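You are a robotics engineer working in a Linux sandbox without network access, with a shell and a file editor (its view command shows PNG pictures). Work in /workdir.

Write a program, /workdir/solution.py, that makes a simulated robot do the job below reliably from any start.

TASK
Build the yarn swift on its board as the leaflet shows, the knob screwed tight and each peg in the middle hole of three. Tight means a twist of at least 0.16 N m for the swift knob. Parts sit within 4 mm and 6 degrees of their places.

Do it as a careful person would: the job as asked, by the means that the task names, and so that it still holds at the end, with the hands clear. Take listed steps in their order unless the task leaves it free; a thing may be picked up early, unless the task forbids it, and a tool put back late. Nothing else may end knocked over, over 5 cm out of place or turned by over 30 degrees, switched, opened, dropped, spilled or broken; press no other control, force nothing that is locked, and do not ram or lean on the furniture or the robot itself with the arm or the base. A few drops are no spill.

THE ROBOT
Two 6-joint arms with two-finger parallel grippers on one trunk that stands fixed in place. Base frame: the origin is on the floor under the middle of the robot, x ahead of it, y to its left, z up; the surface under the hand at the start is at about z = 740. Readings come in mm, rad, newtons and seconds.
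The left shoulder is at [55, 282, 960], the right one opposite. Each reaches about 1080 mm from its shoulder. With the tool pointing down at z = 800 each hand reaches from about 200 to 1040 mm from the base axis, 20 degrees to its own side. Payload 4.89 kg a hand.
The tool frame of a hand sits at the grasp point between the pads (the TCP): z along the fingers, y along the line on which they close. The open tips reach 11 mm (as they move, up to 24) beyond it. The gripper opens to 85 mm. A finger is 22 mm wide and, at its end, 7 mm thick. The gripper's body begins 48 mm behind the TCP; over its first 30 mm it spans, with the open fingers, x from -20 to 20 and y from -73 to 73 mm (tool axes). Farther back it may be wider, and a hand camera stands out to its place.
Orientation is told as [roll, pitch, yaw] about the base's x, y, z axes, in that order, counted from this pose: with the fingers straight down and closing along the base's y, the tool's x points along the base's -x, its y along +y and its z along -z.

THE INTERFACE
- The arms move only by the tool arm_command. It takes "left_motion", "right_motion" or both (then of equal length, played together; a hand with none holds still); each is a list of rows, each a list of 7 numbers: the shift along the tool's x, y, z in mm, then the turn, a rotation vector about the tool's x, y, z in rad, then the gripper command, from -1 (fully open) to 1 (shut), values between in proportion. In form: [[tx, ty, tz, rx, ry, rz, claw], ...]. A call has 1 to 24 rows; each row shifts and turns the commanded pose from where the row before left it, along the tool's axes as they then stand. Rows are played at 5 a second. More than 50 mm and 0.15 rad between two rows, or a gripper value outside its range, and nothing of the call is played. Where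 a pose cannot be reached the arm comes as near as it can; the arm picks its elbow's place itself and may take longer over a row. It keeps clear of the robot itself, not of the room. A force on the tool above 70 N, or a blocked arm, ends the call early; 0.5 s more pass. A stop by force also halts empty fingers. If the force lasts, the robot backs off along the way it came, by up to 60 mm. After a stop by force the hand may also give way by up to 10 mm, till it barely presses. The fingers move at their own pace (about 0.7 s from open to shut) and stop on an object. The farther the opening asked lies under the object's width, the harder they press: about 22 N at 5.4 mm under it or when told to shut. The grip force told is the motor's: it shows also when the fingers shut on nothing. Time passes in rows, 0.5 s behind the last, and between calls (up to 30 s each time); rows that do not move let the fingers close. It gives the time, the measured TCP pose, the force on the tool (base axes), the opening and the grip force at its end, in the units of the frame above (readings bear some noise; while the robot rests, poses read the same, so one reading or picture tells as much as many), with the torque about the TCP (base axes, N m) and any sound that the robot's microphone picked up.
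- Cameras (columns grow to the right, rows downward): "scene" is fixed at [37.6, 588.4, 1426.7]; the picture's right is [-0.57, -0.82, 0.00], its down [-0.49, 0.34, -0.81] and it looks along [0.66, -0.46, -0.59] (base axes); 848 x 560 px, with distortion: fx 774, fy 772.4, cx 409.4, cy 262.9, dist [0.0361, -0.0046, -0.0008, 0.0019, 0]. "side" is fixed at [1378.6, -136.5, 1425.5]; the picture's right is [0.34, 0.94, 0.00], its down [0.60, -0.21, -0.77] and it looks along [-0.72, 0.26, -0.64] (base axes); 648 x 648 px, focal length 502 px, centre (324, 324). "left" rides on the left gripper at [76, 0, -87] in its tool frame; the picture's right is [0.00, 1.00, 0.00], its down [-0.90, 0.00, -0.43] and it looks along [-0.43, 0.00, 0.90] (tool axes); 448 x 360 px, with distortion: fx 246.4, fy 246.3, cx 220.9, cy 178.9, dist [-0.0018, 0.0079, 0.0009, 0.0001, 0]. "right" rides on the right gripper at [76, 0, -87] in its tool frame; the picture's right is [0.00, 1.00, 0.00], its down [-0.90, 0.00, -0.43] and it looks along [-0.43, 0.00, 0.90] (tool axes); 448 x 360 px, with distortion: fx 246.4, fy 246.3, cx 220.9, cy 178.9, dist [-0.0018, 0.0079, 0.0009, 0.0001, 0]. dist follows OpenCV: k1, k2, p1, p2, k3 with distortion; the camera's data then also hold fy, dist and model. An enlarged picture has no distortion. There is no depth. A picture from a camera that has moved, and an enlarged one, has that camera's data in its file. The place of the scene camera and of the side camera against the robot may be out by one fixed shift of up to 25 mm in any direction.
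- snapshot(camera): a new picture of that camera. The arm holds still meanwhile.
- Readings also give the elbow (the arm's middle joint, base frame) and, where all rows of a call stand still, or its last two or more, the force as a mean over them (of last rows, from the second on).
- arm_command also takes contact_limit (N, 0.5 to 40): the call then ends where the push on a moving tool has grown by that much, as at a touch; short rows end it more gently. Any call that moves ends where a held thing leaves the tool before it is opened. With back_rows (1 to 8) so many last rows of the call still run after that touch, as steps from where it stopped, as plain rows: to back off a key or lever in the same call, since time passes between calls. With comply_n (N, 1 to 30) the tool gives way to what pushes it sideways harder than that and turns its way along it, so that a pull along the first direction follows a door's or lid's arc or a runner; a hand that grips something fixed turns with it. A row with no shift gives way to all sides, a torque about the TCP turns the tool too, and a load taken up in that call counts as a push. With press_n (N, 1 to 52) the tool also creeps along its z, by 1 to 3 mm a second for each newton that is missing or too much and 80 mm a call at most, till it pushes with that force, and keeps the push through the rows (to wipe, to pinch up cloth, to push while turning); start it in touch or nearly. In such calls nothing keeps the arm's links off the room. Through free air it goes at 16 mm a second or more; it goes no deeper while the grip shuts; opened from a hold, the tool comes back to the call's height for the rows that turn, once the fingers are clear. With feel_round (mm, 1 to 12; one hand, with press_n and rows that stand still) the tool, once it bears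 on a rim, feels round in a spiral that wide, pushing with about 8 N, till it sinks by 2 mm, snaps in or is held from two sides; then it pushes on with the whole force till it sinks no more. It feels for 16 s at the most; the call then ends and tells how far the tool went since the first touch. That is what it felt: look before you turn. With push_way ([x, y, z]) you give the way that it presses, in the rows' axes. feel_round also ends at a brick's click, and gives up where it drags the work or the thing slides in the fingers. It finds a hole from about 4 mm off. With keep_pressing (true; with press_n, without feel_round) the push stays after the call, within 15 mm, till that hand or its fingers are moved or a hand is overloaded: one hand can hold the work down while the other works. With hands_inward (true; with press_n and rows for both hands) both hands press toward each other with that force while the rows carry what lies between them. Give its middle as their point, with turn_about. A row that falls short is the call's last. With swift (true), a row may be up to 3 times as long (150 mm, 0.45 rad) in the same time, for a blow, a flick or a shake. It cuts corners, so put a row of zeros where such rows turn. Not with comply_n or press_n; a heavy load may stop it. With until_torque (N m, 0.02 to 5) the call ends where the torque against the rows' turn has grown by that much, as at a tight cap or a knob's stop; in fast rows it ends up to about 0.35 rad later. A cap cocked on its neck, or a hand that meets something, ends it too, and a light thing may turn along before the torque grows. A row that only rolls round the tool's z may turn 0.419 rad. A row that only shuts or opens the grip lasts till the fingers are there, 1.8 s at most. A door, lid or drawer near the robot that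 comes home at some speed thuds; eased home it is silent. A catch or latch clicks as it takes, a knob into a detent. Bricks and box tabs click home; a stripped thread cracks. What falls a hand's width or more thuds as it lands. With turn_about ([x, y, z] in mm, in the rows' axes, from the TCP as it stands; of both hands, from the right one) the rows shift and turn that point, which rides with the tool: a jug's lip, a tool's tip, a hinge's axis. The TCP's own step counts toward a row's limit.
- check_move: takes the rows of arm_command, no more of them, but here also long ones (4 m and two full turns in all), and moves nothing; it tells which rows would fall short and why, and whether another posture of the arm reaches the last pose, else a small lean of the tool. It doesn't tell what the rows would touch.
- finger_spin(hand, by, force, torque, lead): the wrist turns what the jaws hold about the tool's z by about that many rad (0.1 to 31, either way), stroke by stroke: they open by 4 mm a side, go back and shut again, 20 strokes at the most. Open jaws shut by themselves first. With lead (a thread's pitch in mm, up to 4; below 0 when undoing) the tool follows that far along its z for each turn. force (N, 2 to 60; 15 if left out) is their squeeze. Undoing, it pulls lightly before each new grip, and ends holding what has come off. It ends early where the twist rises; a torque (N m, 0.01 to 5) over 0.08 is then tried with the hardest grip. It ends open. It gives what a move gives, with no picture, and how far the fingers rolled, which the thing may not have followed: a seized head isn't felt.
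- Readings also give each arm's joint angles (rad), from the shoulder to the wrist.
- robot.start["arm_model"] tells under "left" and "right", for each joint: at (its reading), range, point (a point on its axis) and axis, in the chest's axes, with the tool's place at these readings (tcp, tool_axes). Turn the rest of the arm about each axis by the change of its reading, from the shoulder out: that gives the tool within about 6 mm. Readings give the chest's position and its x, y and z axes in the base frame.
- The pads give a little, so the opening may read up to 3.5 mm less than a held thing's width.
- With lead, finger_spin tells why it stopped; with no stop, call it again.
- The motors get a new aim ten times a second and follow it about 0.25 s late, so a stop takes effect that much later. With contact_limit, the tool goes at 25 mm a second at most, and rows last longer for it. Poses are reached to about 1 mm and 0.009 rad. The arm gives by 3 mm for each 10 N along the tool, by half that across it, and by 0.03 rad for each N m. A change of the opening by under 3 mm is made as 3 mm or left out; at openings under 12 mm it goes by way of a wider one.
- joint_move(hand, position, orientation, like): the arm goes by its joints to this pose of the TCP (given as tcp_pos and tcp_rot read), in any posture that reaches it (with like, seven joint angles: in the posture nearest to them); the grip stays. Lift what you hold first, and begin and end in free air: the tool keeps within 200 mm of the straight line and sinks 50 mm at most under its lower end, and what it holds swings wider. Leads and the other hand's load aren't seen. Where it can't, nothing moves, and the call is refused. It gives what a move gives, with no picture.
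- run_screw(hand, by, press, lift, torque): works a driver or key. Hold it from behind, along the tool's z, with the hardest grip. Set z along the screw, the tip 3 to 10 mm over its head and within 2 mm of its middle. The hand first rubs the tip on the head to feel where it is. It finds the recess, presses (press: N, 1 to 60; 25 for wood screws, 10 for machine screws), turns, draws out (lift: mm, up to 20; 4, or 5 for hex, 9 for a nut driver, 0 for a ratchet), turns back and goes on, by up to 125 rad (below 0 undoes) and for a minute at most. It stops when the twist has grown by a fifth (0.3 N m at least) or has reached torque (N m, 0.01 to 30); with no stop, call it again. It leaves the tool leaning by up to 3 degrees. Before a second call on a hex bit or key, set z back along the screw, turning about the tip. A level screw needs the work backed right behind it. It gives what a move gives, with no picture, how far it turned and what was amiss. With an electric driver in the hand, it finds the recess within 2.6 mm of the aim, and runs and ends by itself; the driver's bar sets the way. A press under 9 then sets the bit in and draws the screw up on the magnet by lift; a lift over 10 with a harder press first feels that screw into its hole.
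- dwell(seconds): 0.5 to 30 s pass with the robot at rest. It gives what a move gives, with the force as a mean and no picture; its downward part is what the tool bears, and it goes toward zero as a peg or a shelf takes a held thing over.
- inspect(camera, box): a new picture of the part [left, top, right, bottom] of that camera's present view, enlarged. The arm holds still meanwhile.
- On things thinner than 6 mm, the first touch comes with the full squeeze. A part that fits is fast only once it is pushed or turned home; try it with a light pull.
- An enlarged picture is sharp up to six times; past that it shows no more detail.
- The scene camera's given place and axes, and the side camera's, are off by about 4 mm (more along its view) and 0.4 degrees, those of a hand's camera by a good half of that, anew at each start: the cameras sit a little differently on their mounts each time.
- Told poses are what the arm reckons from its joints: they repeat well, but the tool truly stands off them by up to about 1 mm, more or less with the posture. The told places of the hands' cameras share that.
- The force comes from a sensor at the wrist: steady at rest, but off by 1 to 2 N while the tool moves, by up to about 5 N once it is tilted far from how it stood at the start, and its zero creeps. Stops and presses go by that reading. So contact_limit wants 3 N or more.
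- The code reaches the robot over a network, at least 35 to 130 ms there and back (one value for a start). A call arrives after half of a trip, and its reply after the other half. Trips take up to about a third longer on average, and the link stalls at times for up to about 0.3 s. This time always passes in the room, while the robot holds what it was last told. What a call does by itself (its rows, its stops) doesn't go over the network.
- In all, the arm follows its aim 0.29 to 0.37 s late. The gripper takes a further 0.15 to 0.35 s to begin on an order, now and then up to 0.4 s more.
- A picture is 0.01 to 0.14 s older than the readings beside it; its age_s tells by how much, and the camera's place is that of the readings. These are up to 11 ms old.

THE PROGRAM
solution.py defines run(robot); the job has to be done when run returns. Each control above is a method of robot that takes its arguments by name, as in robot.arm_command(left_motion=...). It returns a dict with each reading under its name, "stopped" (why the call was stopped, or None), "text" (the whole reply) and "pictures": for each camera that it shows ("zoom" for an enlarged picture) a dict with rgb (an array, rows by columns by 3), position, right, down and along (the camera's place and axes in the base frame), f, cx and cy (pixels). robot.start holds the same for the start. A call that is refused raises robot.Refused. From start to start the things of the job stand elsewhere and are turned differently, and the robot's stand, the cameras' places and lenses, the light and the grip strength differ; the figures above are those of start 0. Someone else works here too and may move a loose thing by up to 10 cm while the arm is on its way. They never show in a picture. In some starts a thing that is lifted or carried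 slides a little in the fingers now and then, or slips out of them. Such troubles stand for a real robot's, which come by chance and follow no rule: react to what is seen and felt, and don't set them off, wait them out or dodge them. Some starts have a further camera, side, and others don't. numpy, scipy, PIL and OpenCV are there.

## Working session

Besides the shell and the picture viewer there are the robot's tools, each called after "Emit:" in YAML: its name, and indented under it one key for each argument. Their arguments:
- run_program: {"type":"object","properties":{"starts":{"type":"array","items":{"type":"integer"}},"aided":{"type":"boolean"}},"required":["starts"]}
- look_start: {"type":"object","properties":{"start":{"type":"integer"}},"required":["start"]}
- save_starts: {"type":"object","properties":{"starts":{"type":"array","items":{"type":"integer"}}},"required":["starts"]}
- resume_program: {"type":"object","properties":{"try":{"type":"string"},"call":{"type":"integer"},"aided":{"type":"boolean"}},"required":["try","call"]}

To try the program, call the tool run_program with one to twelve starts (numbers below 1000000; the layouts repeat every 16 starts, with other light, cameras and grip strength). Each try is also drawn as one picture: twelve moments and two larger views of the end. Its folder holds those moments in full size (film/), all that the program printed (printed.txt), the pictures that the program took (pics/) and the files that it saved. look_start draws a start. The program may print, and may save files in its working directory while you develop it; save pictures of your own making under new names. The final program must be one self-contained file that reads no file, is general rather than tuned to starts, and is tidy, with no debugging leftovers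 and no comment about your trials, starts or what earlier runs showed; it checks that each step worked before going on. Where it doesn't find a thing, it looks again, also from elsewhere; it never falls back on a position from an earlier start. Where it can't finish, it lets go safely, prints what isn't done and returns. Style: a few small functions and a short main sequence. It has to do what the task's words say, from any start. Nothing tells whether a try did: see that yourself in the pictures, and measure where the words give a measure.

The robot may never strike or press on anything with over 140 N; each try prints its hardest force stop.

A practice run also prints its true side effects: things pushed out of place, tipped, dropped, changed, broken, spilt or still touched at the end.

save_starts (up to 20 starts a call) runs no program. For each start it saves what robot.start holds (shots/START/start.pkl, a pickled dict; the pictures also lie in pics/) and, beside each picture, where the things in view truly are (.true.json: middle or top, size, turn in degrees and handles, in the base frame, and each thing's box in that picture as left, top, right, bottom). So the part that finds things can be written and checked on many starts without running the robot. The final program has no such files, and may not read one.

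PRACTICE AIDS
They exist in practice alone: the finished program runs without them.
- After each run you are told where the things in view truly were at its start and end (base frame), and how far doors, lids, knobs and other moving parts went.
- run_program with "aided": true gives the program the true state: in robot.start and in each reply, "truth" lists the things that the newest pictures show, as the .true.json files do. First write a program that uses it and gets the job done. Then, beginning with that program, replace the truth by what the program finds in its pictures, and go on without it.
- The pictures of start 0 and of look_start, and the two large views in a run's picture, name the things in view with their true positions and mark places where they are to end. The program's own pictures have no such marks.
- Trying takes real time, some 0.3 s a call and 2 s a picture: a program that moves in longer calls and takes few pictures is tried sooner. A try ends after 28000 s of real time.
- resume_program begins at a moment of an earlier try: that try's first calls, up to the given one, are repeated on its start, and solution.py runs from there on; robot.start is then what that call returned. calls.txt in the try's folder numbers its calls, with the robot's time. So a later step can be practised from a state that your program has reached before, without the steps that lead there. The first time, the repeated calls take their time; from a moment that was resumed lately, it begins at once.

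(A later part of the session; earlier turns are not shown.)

View /tmp/m0.png

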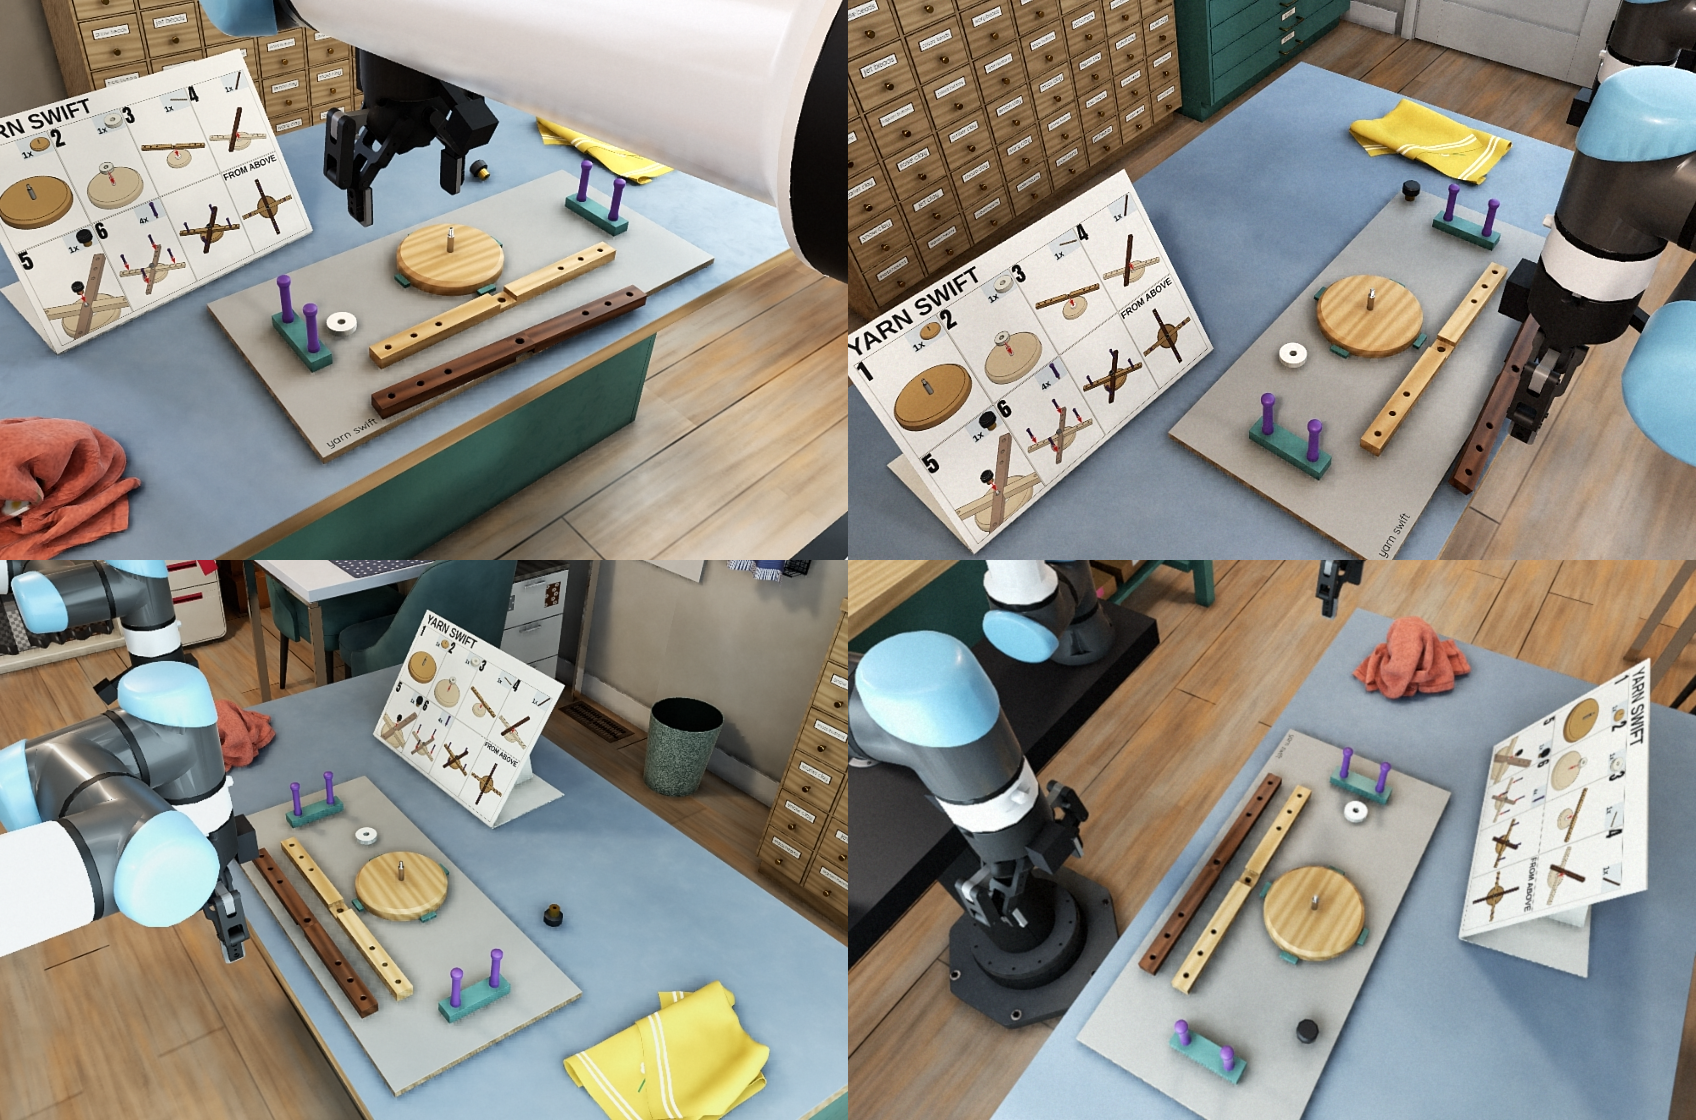

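View /tmp/m1.png

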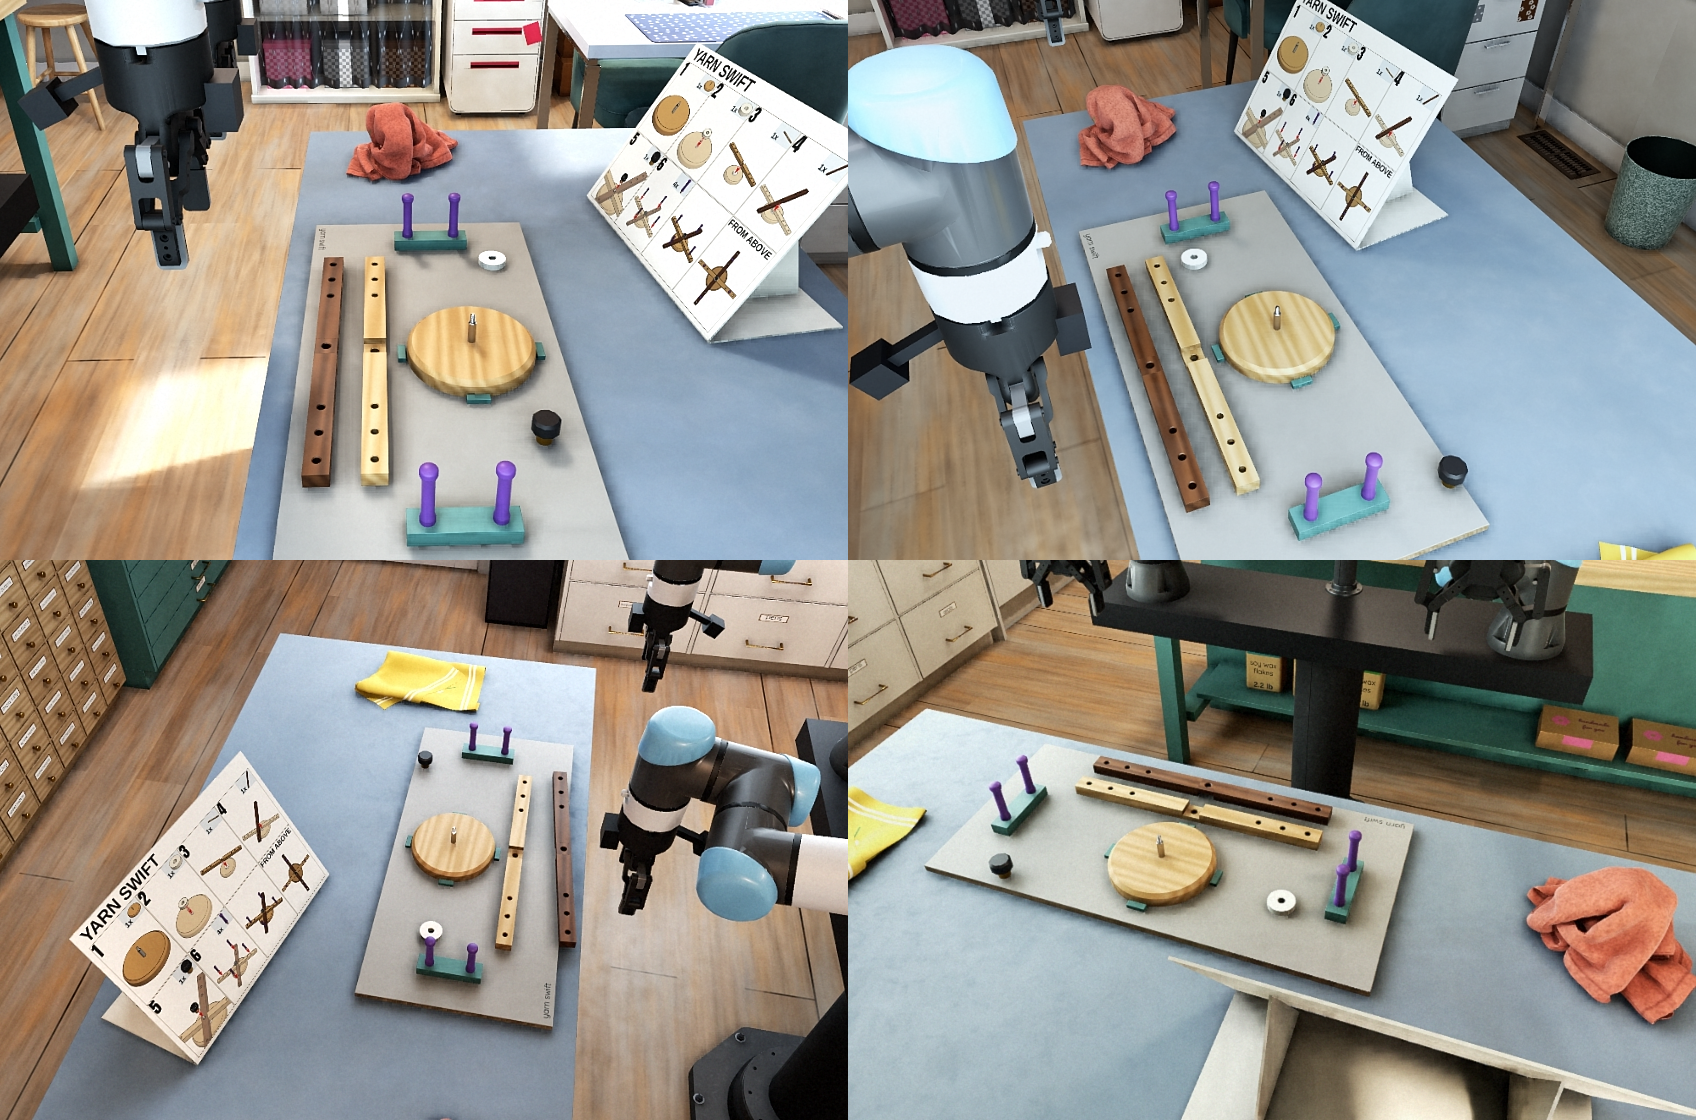

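View /tmp/m2.png

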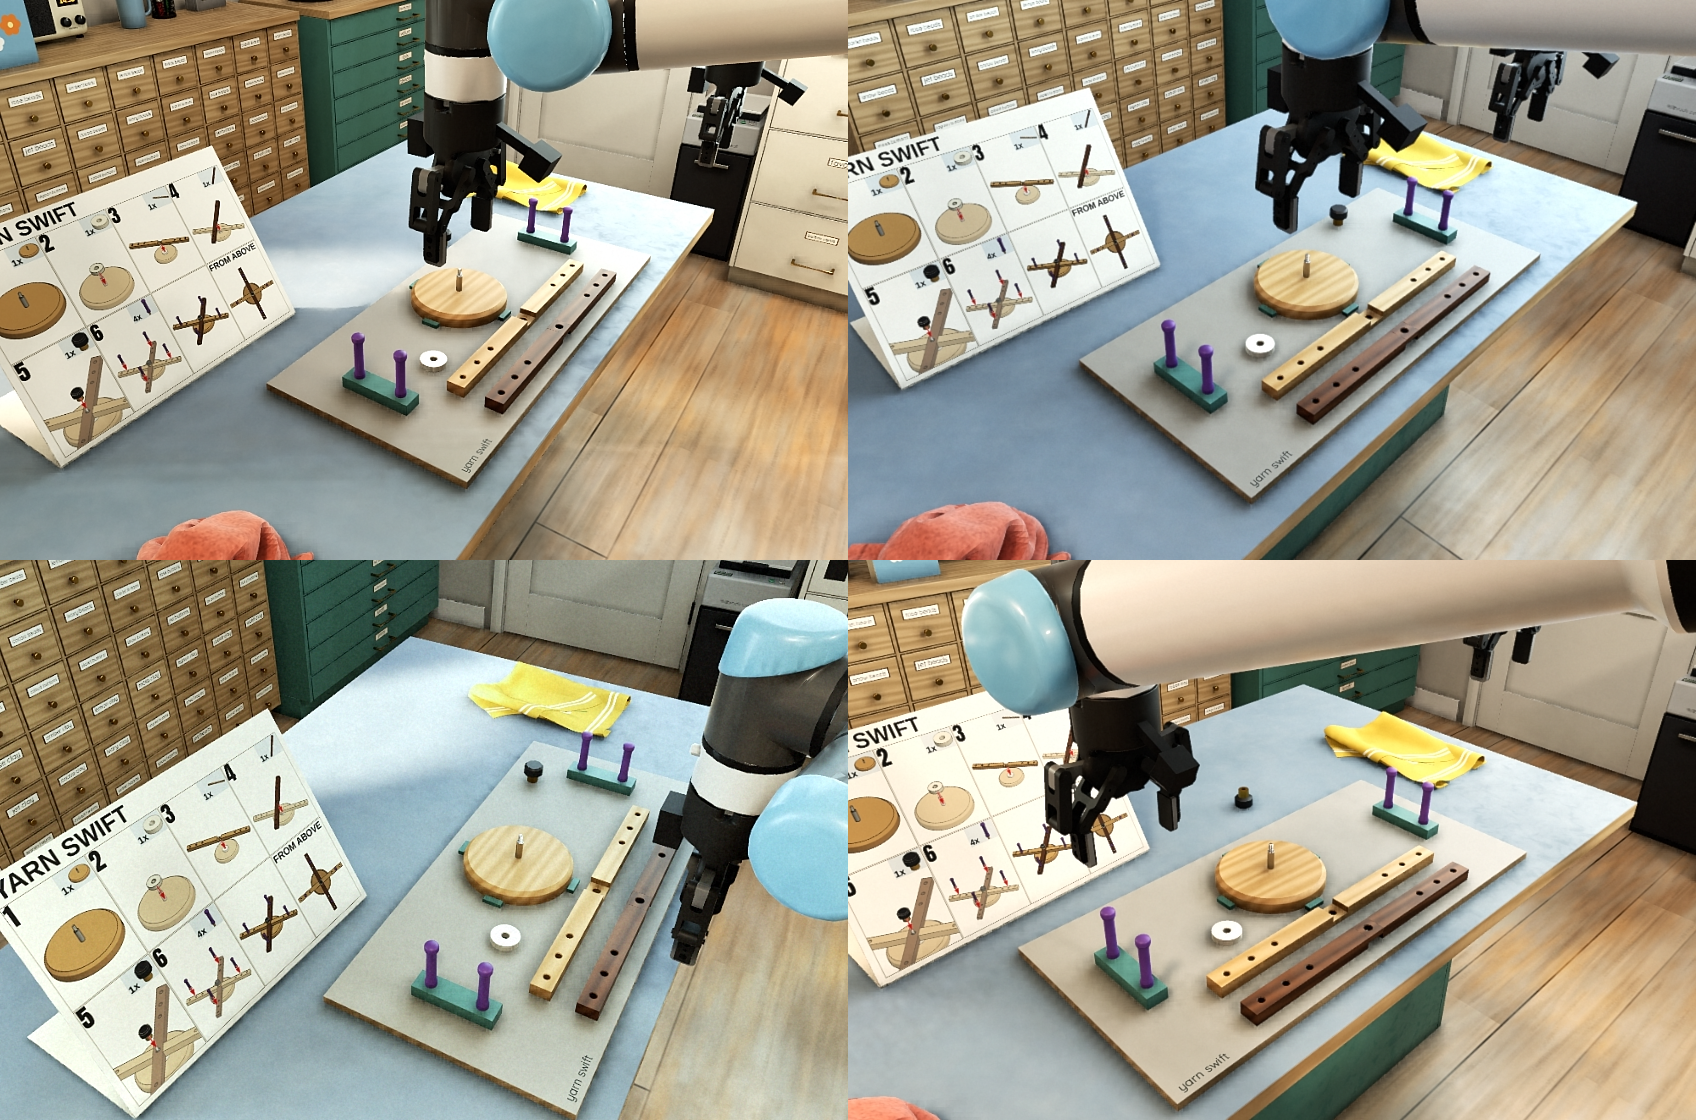

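View /tmp/m3.png

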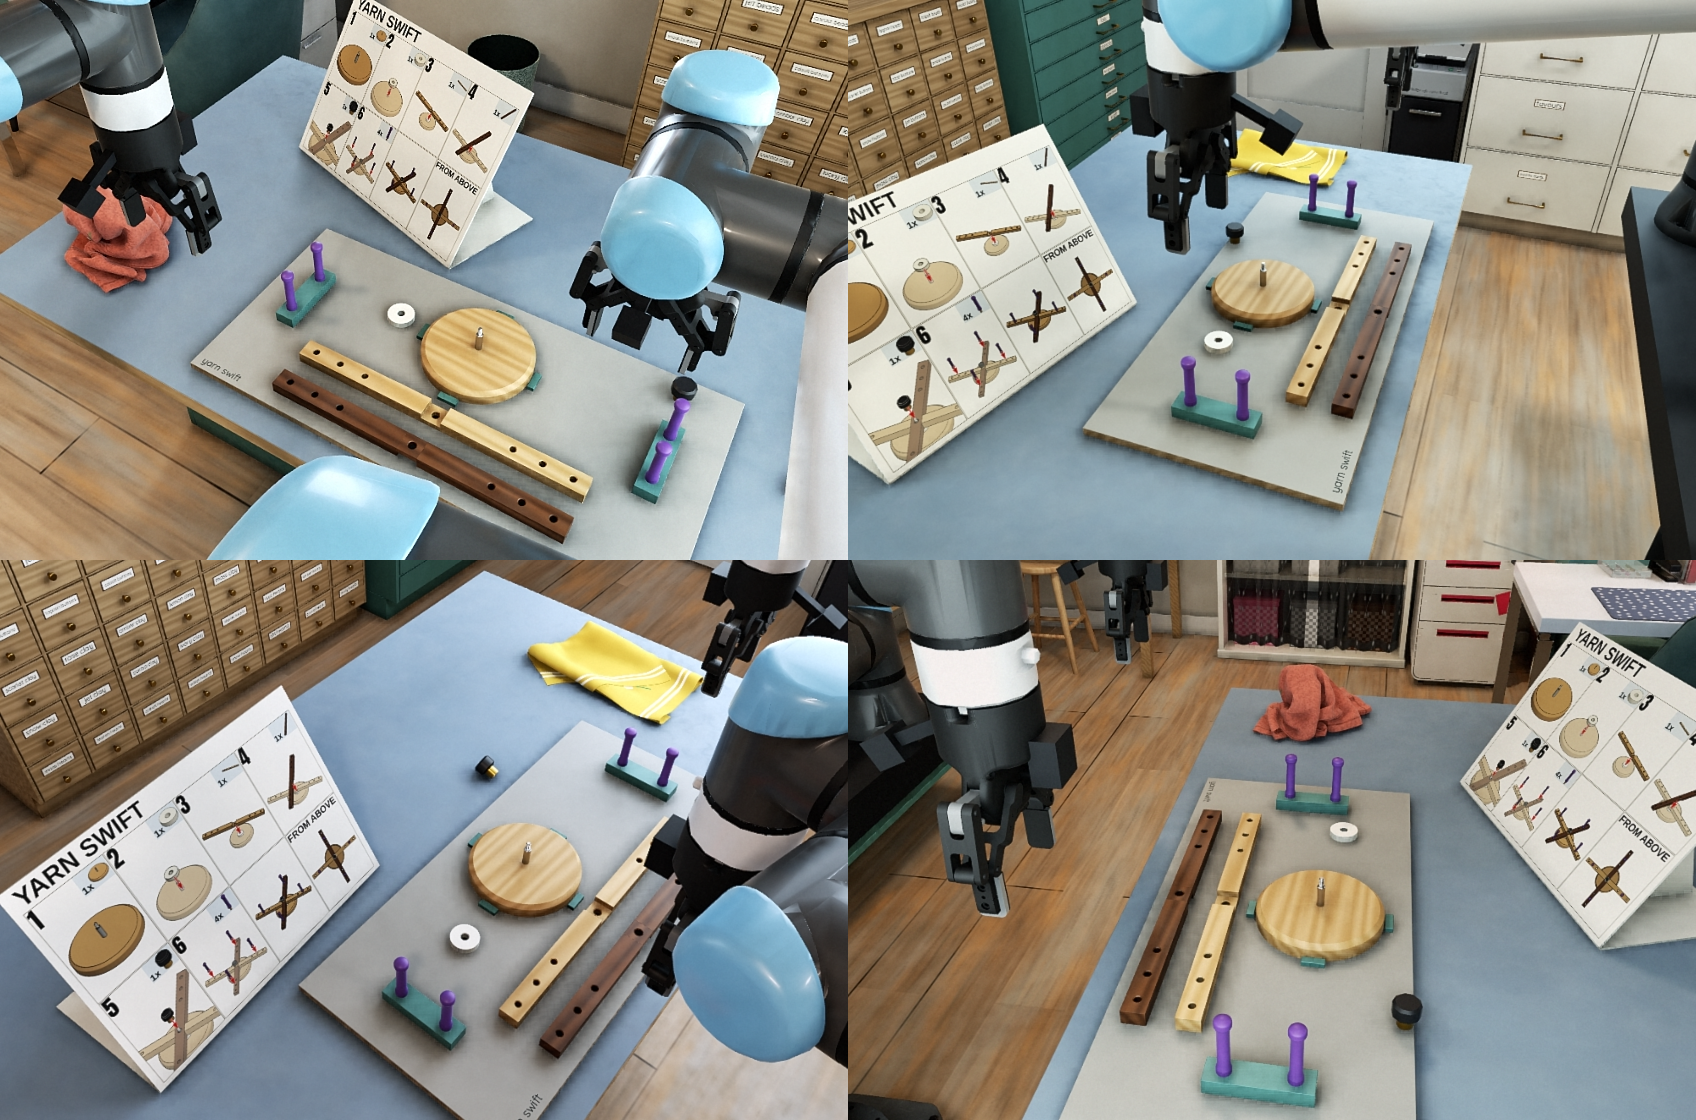

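```bash
cd /workdir; cat > solution.py <<'EOF'
import numpy as np
from PIL import Image
def run(robot):
    print([a for a in dir(robot) if not a.startswith('_')])
    for i,b in enumerate([[0,160,370,560],[0,280,200,480],[100,380,280,560],[150,200,370,420],[470,260,610,380],[520,160,600,220],[390,380,510,490],[415,330,475,380],[570,300,680,400]]):
        r=robot.inspect(camera='scene',box=b)
        p=r['pictures']['zoom']
        print(r['text'], {k:(v if k!='rgb' else v.shape) for k,v in p.items()})
        Image.fromarray(p['rgb']).save(f'z{i}.png')
EOF
```

```text
(no output)
```

Emit:
run_program:
  starts: [1]

```text
start 1: the program ran to its end; ended at 4 s after 9 calls; force stops 0; side effects: none; picture: runs/002_start1/film.png
truly, at the start (base frame, mm): bearing washer middle [856.0, 93.0, 757.0], turned -56.0 degrees; pale swift arm middle [685.0, -40.0, 761.0], turned -90.0 degrees; dark swift arm middle [585.0, -60.0, 760.0], turned 95.0 degrees; swift peg middle [735.0, 230.0, 797.0], turned -90.0 degrees; swift peg middle [805.0, 230.0, 797.0], turned -90.0 degrees; swift peg middle [735.0, -310.0, 797.0], turned -90.0 degrees; swift peg middle [805.0, -310.0, 797.0], turned -90.0 degrees; swift knob middle [894.0, -345.0, 768.0], turned -118.0 degrees; swift board middle [755.0, -40.0, 755.0], turned -90.0 degrees; swift base middle [805.0, -40.0, 783.0], turned -90.0 degrees
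truly, at the end (base frame, mm): bearing washer middle [856.0, 93.0, 757.0], turned -56.0 degrees; pale swift arm middle [685.0, -40.0, 761.0], turned -90.0 degrees; dark swift arm middle [585.0, -60.0, 760.0], turned 95.0 degrees; swift peg middle [735.0, 230.0, 797.0], turned -90.0 degrees; swift peg middle [805.0, 230.0, 797.0], turned -90.0 degrees; swift peg middle [735.0, -310.0, 797.0], turned -90.0 degrees; swift peg middle [805.0, -310.0, 797.0], turned -90.0 degrees; swift knob middle [894.0, -345.0, 768.0], turned -118.0 degrees; swift board middle [755.0, -40.0, 755.0], turned -90.0 degrees; swift base middle [805.0, -40.0, 783.0], turned -90.0 degrees
112.1, 'cx': 631.4, 'cy': 145.7, 'age_s': 0.098, 'rgb': (565, 848, 3)}
2.83 times; it has an f, cx and cy of its own {'position': array([ 442.9,  737.5, 1624.1]), 'right': array([-0.8087, -0.5882,  0.    ]), 'down': array([-0.3996,  0.5494, -0.7338]), 'along': array([ 0.4316, -0.5935, -0.6793]), 'f': 2225.7, 'cx': 1263.6, 'cy': -48.7, 'age_s': 0.059, 'rgb': (565, 848, 3)}
3.15 times; it has an f, cx and cy of its own {'position': array([ 442.9,  737.5, 1624.1]), 'right': array([-0.8087, -0.5882,  0.    ]), 'down': array([-0.3996,  0.5494, -0.7338]), 'along': array([ 0.4316, -0.5935, -0.6793]), 'f': 2475.1, 'cx': 1112.5, 'cy': -368.2, 'age_s': 0.07, 'rgb': (565, 848, 3)}
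2.57 times; it has an f, cx and cy of its own {'position': array([ 442.9,  737.5, 1624.1]), 'right': array([-0.8087, -0.5882,  0.    ]), 'down': array([-0.3996,  0.5494, -0.7338]), 'along': array([ 0.4316, -0.5935, -0.6793]), 'f': 2017.3, 'cx': 806.7, 'cy': 161.6, 'age_s': 0.071, 'rgb': (565, 848, 3)}
4.71 times; it has an f, cx and cy of its own {'position': array([ 442.9,  737.5, 1624.1]), 'right': array([-0.8087, -0.5882,  0.    ]), 'down': array([-0.3996,  0.5494, -0.7338]), 'along': array([ 0.4316, -0.5935, -0.6793]), 'f': 3699.6, 'cx': -188.8, 'cy': 13.4, 'age_s': 0.071, 'rgb': (565, 848, 3)}
9.41 times; it has an f, cx and cy of its own {'position': array([ 442.9,  737.5, 1624.1]), 'right': array([-0.8087, -0.5882,  0.    ]), 'down': array([-0.3996,  0.5494, -0.7338]), 'along': array([ 0.4316, -0.5935, -0.6793]), 'f': 7394.0, 'cx': -988.2, 'cy': 967.6, 'age_s': 0.076, 'rgb': (565, 848, 3)}
5.14 times; it has an f, cx and cy of its own {'position': array([ 442.9,  737.5, 1624.1]), 'right': array([-0.8087, -0.5882,  0.    ]), 'down': array([-0.3996,  0.5494, -0.7338]), 'along': array([ 0.4316, -0.5935, -0.6793]), 'f': 4043.9, 'cx': 215.6, 'cy': -602.9, 'age_s': 0.05, 'rgb': (565, 848, 3)}
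11.28 times; it has an f, cx and cy of its own {'position': array([ 442.9,  737.5, 1624.1]), 'right': array([-0.8087, -0.5882,  0.    ]), 'down': array([-0.3996,  0.5494, -0.7338]), 'along': array([ 0.4316, -0.5935, -0.6793]), 'f': 8865.3, 'cx': 23.0, 'cy': -758.0, 'age_s': 0.09, 'rgb': (565, 848, 3)}
5.65 times; it has an f, cx and cy of its own {'position': array([ 442.9,  737.5, 1624.1]), 'right': array([-0.8087, -0.5882,  0.    ]), 'down': array([-0.3996,  0.5494, -0.7338]), 'along': array([ 0.4316, -0.5935, -0.6793]), 'f': 4443.9, 'cx': -788.8, 'cy': -209.4, 'age_s': 0.105, 'rgb': (565, 848, 3)}
```

```bash
cd /workdir; ls -R runs | head -50; head -c 600 runs/002_start1/printed.txt; cat runs/002_start1/calls.txt; cat > mont.py <<'EOF'
import sys, numpy as np, cv2
# mont.py out cols width files...
out,cols,w=sys.argv[1],int(sys.argv[2]),int(sys.argv[3])
ims=[cv2.imread(f) for f in sys.argv[4:]]
h=max(int(i.shape[0]*w/i.shape[1]) for i in ims)
T=[]
for i,f in zip(ims,sys.argv[4:]):
    t=np.zeros((h,w,3),np.uint8); r=cv2.resize(i,(w,int(i.shape[0]*w/i.shape[1])),interpolation=cv2.INTER_AREA); t[:r.shape[0]]=r
    cv2.putText(t,f.split('/')[-1][:-4],(3,14),0,0.45,(0,255,255),1); T.append(t)
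while len(T)%cols: T.append(np.zeros((h,w,3),np.uint8))
cv2.imwrite(out,np.vstack([np.hstack(T[k:k+cols]) for k in range(0,len(T),cols)]))
EOF
D=$(dirname $(find runs/002_start1 -name z0.png)); python3 mont.py /tmp/a.png 2 848 $D/z{1,2,3,4}.png; python3 mont.py /tmp/b.png 2 700 $D/z{5,6,7,8}.png
```

```text
runs:
002_start1

runs/002_start1:
calls.txt
film
film.png
pics
printed.txt
solution.py
z0.png
z1.png
z2.png
z3.png
z4.png
z5.png
z6.png
z7.png
z8.png

runs/002_start1/film:
00_0s.png
01_0s.png
02_0s.png
03_0s.png
04_0s.png
05_0s.png
06_4s.png
07_4s.png
08_4s.png
09_4s.png
10_4s.png
11_4s.png

runs/002_start1/pics:
000_left.json
000_left.png
000_right.json
000_right.png
000_scene.json
000_scene.png
000_side.json
000_side.png
001_zoom.json
001_zoom.png
002_zoom.json
002_zoom.png
003_zoom.json
003_zoom.png
004_zoom.json
['Refused', 'start']
1.41 times; it has an f, cx and cy of its own {'position': array([ 442.9,  737.5, 1624.1]), 'right': array([-0.8087, -0.5882,  0.    ]), 'down': array([-0.3996,  0.5494, -0.7338]), 'along': array([ 0.4316, -0.5935, -0.6793]), 'f': 1112.1, 'cx': 631.4, 'cy': 145.7, 'age_s': 0.098, 'rgb': (565, 848, 3)}
2.83 times; it has an f, cx and cy of its own {'position': array([ 442.9,  737.5, 1624.1]), 'right': array([-0.8087, -0.5882,  0.    ]), 'down': array([-0.3996,  0.5494, -0.7338]), 'along': array([ 0.4316, -0.5935, -0.6793]), 'f': 2225.7, 'cx': 1263.6, 'cy': -48.7, 'age_s': 01 0.1 s inspect
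2 0.5 s inspect
3 0.9 s inspect
4 1.3 s inspect
5 1.7 s inspect
6 2.1 s inspect
7 2.6 s inspect
8 3.0 s inspect
9 3.5 s inspect
```

View /tmp/a.png

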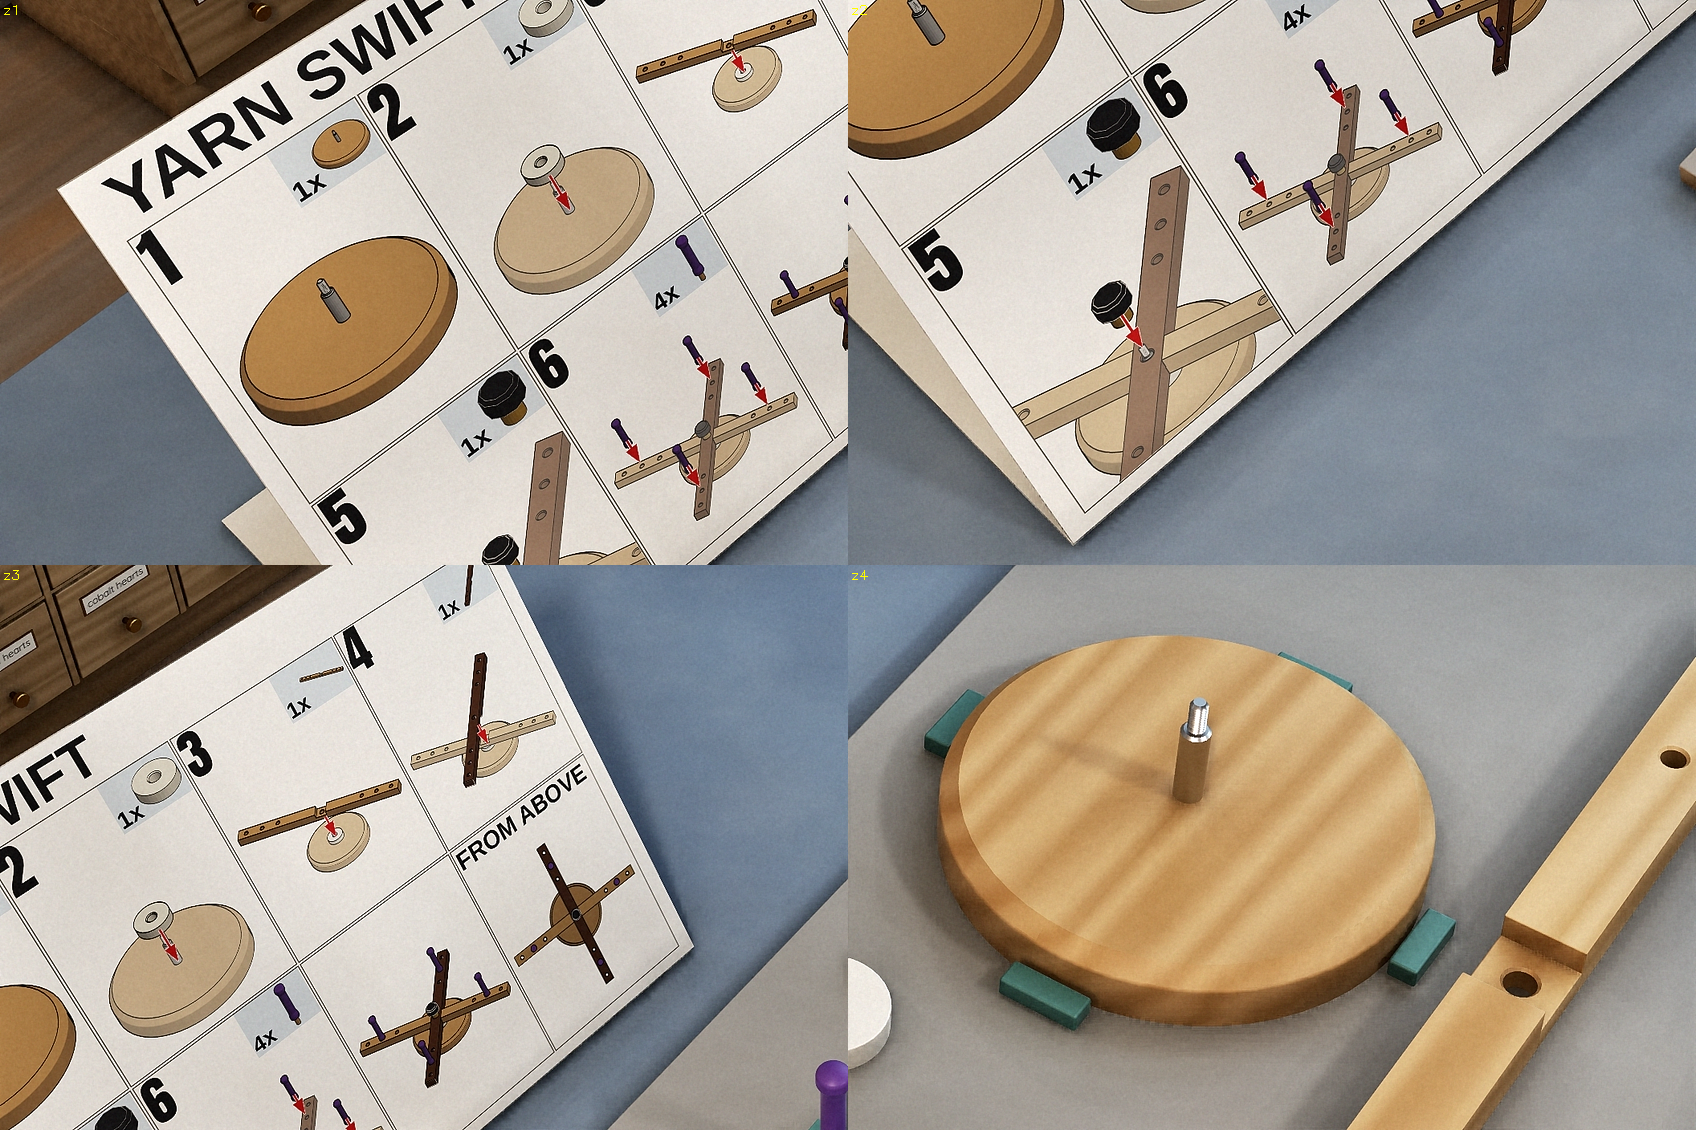

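View /tmp/b.png

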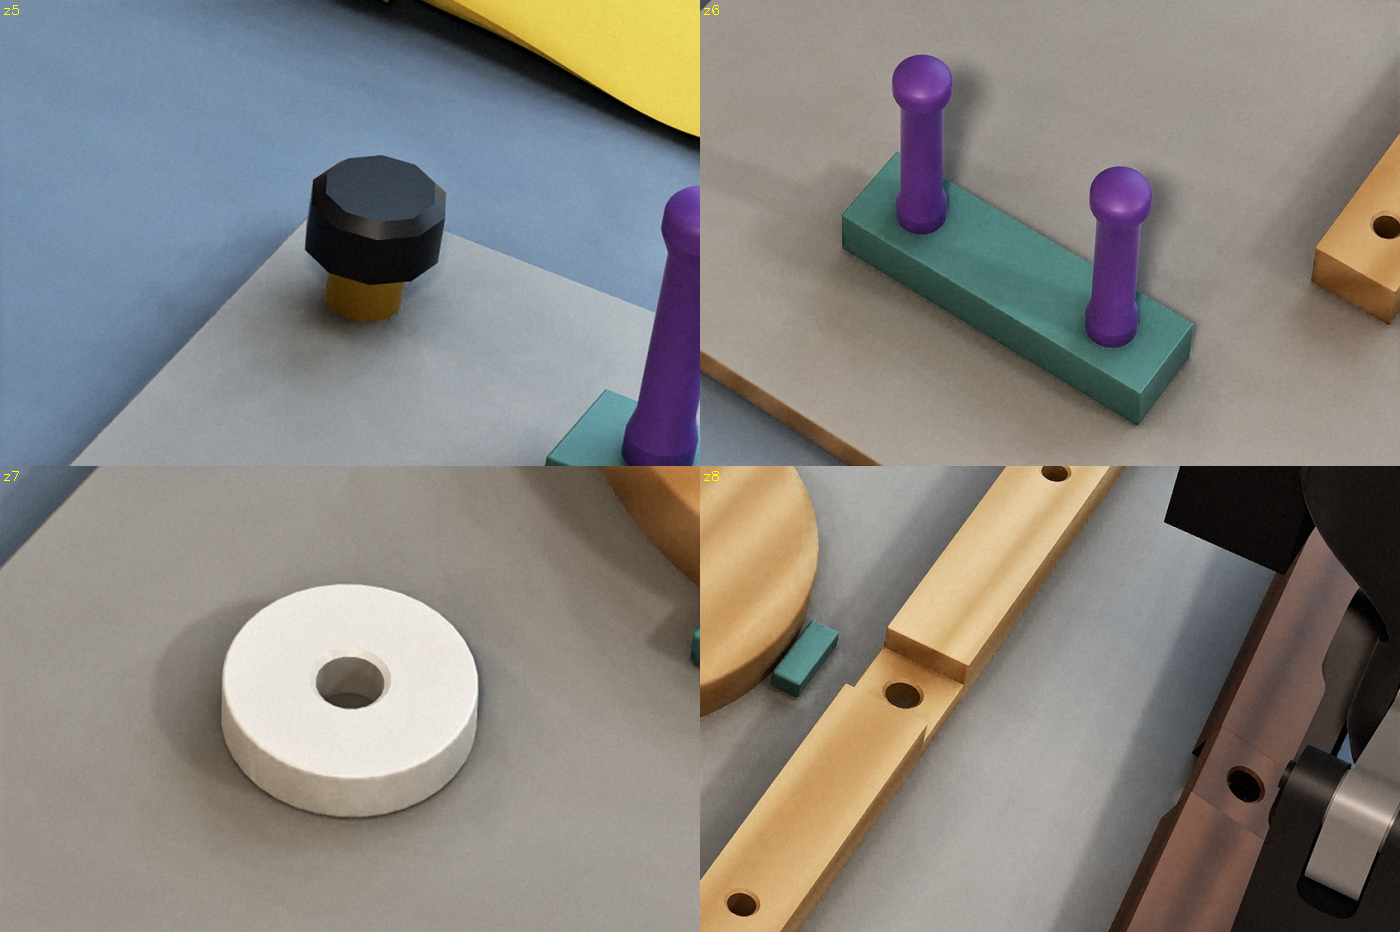

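View /workdir/runs/002_start1/film.png

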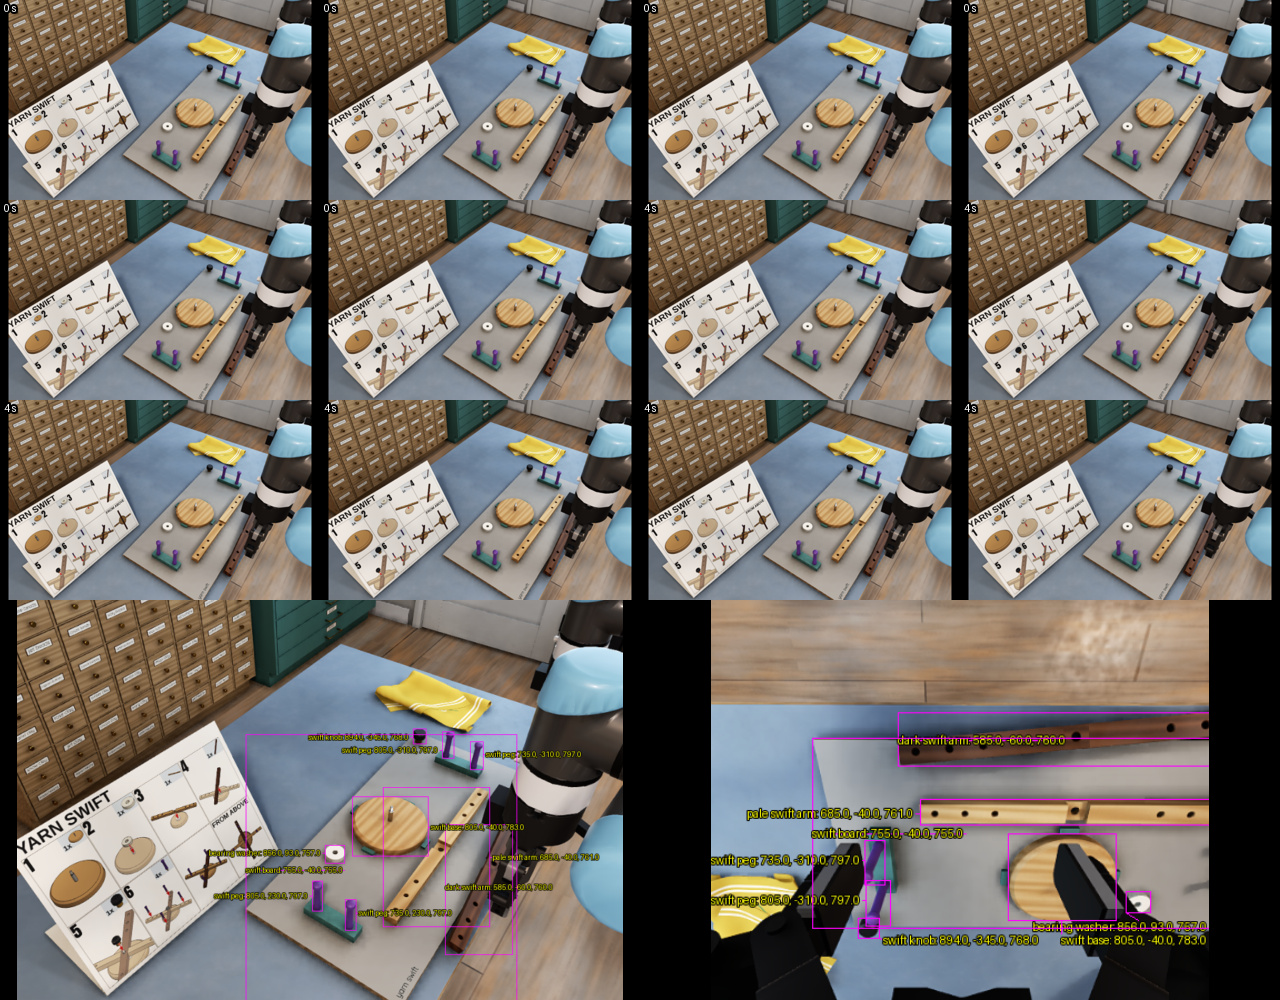

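Emit:
save_starts:
  starts: [16,17,18,27,30,32,33,34,43,46,48,49,50,1000,1001,1002]

```text
shots/16: start.pkl, pics/000_scene.true.json, pics/000_right.true.json, pics/000_left.true.json, pics/000_side.true.json
shots/17: start.pkl, pics/000_scene.true.json, pics/000_right.true.json, pics/000_left.true.json, pics/000_side.true.json
shots/18: start.pkl, pics/000_scene.true.json, pics/000_right.true.json, pics/000_left.true.json, pics/000_side.true.json
shots/27: start.pkl, pics/000_scene.true.json, pics/000_right.true.json, pics/000_left.true.json, pics/000_side.true.json
shots/30: start.pkl, pics/000_scene.true.json, pics/000_right.true.json, pics/000_left.true.json, pics/000_side.true.json
shots/32: start.pkl, pics/000_scene.true.json, pics/000_right.true.json, pics/000_left.true.json, pics/000_side.true.json
shots/33: start.pkl, pics/000_scene.true.json, pics/000_right.true.json, pics/000_left.true.json, pics/000_side.true.json
shots/34: start.pkl, pics/000_scene.true.json, pics/000_right.true.json, pics/000_left.true.json, pics/000_side.true.json
shots/43: start.pkl, pics/000_scene.true.json, pics/000_right.true.json, pics/000_left.true.json, pics/000_side.true.json
shots/46: start.pkl, pics/000_scene.true.json, pics/000_right.true.json, pics/000_left.true.json, pics/000_side.true.json
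shots/48: start.pkl, pics/000_scene.true.json, pics/000_right.true.json, pics/000_left.true.json, pics/000_side.true.json
shots/49: start.pkl, pics/000_scene.true.json, pics/000_right.true.json, pics/000_left.true.json, pics/000_side.true.json
shots/50: start.pkl, pics/000_scene.true.json, pics/000_right.true.json, pics/000_left.true.json, pics/000_side.true.json
shots/1000: start.pkl, pics/000_scene.true.json, pics/000_right.true.json, pics/000_left.true.json, pics/000_side.true.json
shots/1001: start.pkl, pics/000_scene.true.json, pics/000_right.true.json, pics/000_left.true.json, pics/000_side.true.json
shots/1002: start.pkl, pics/000_scene.true.json, pics/000_right.true.json, pics/000_left.true.json, pics/000_side.true.json
```

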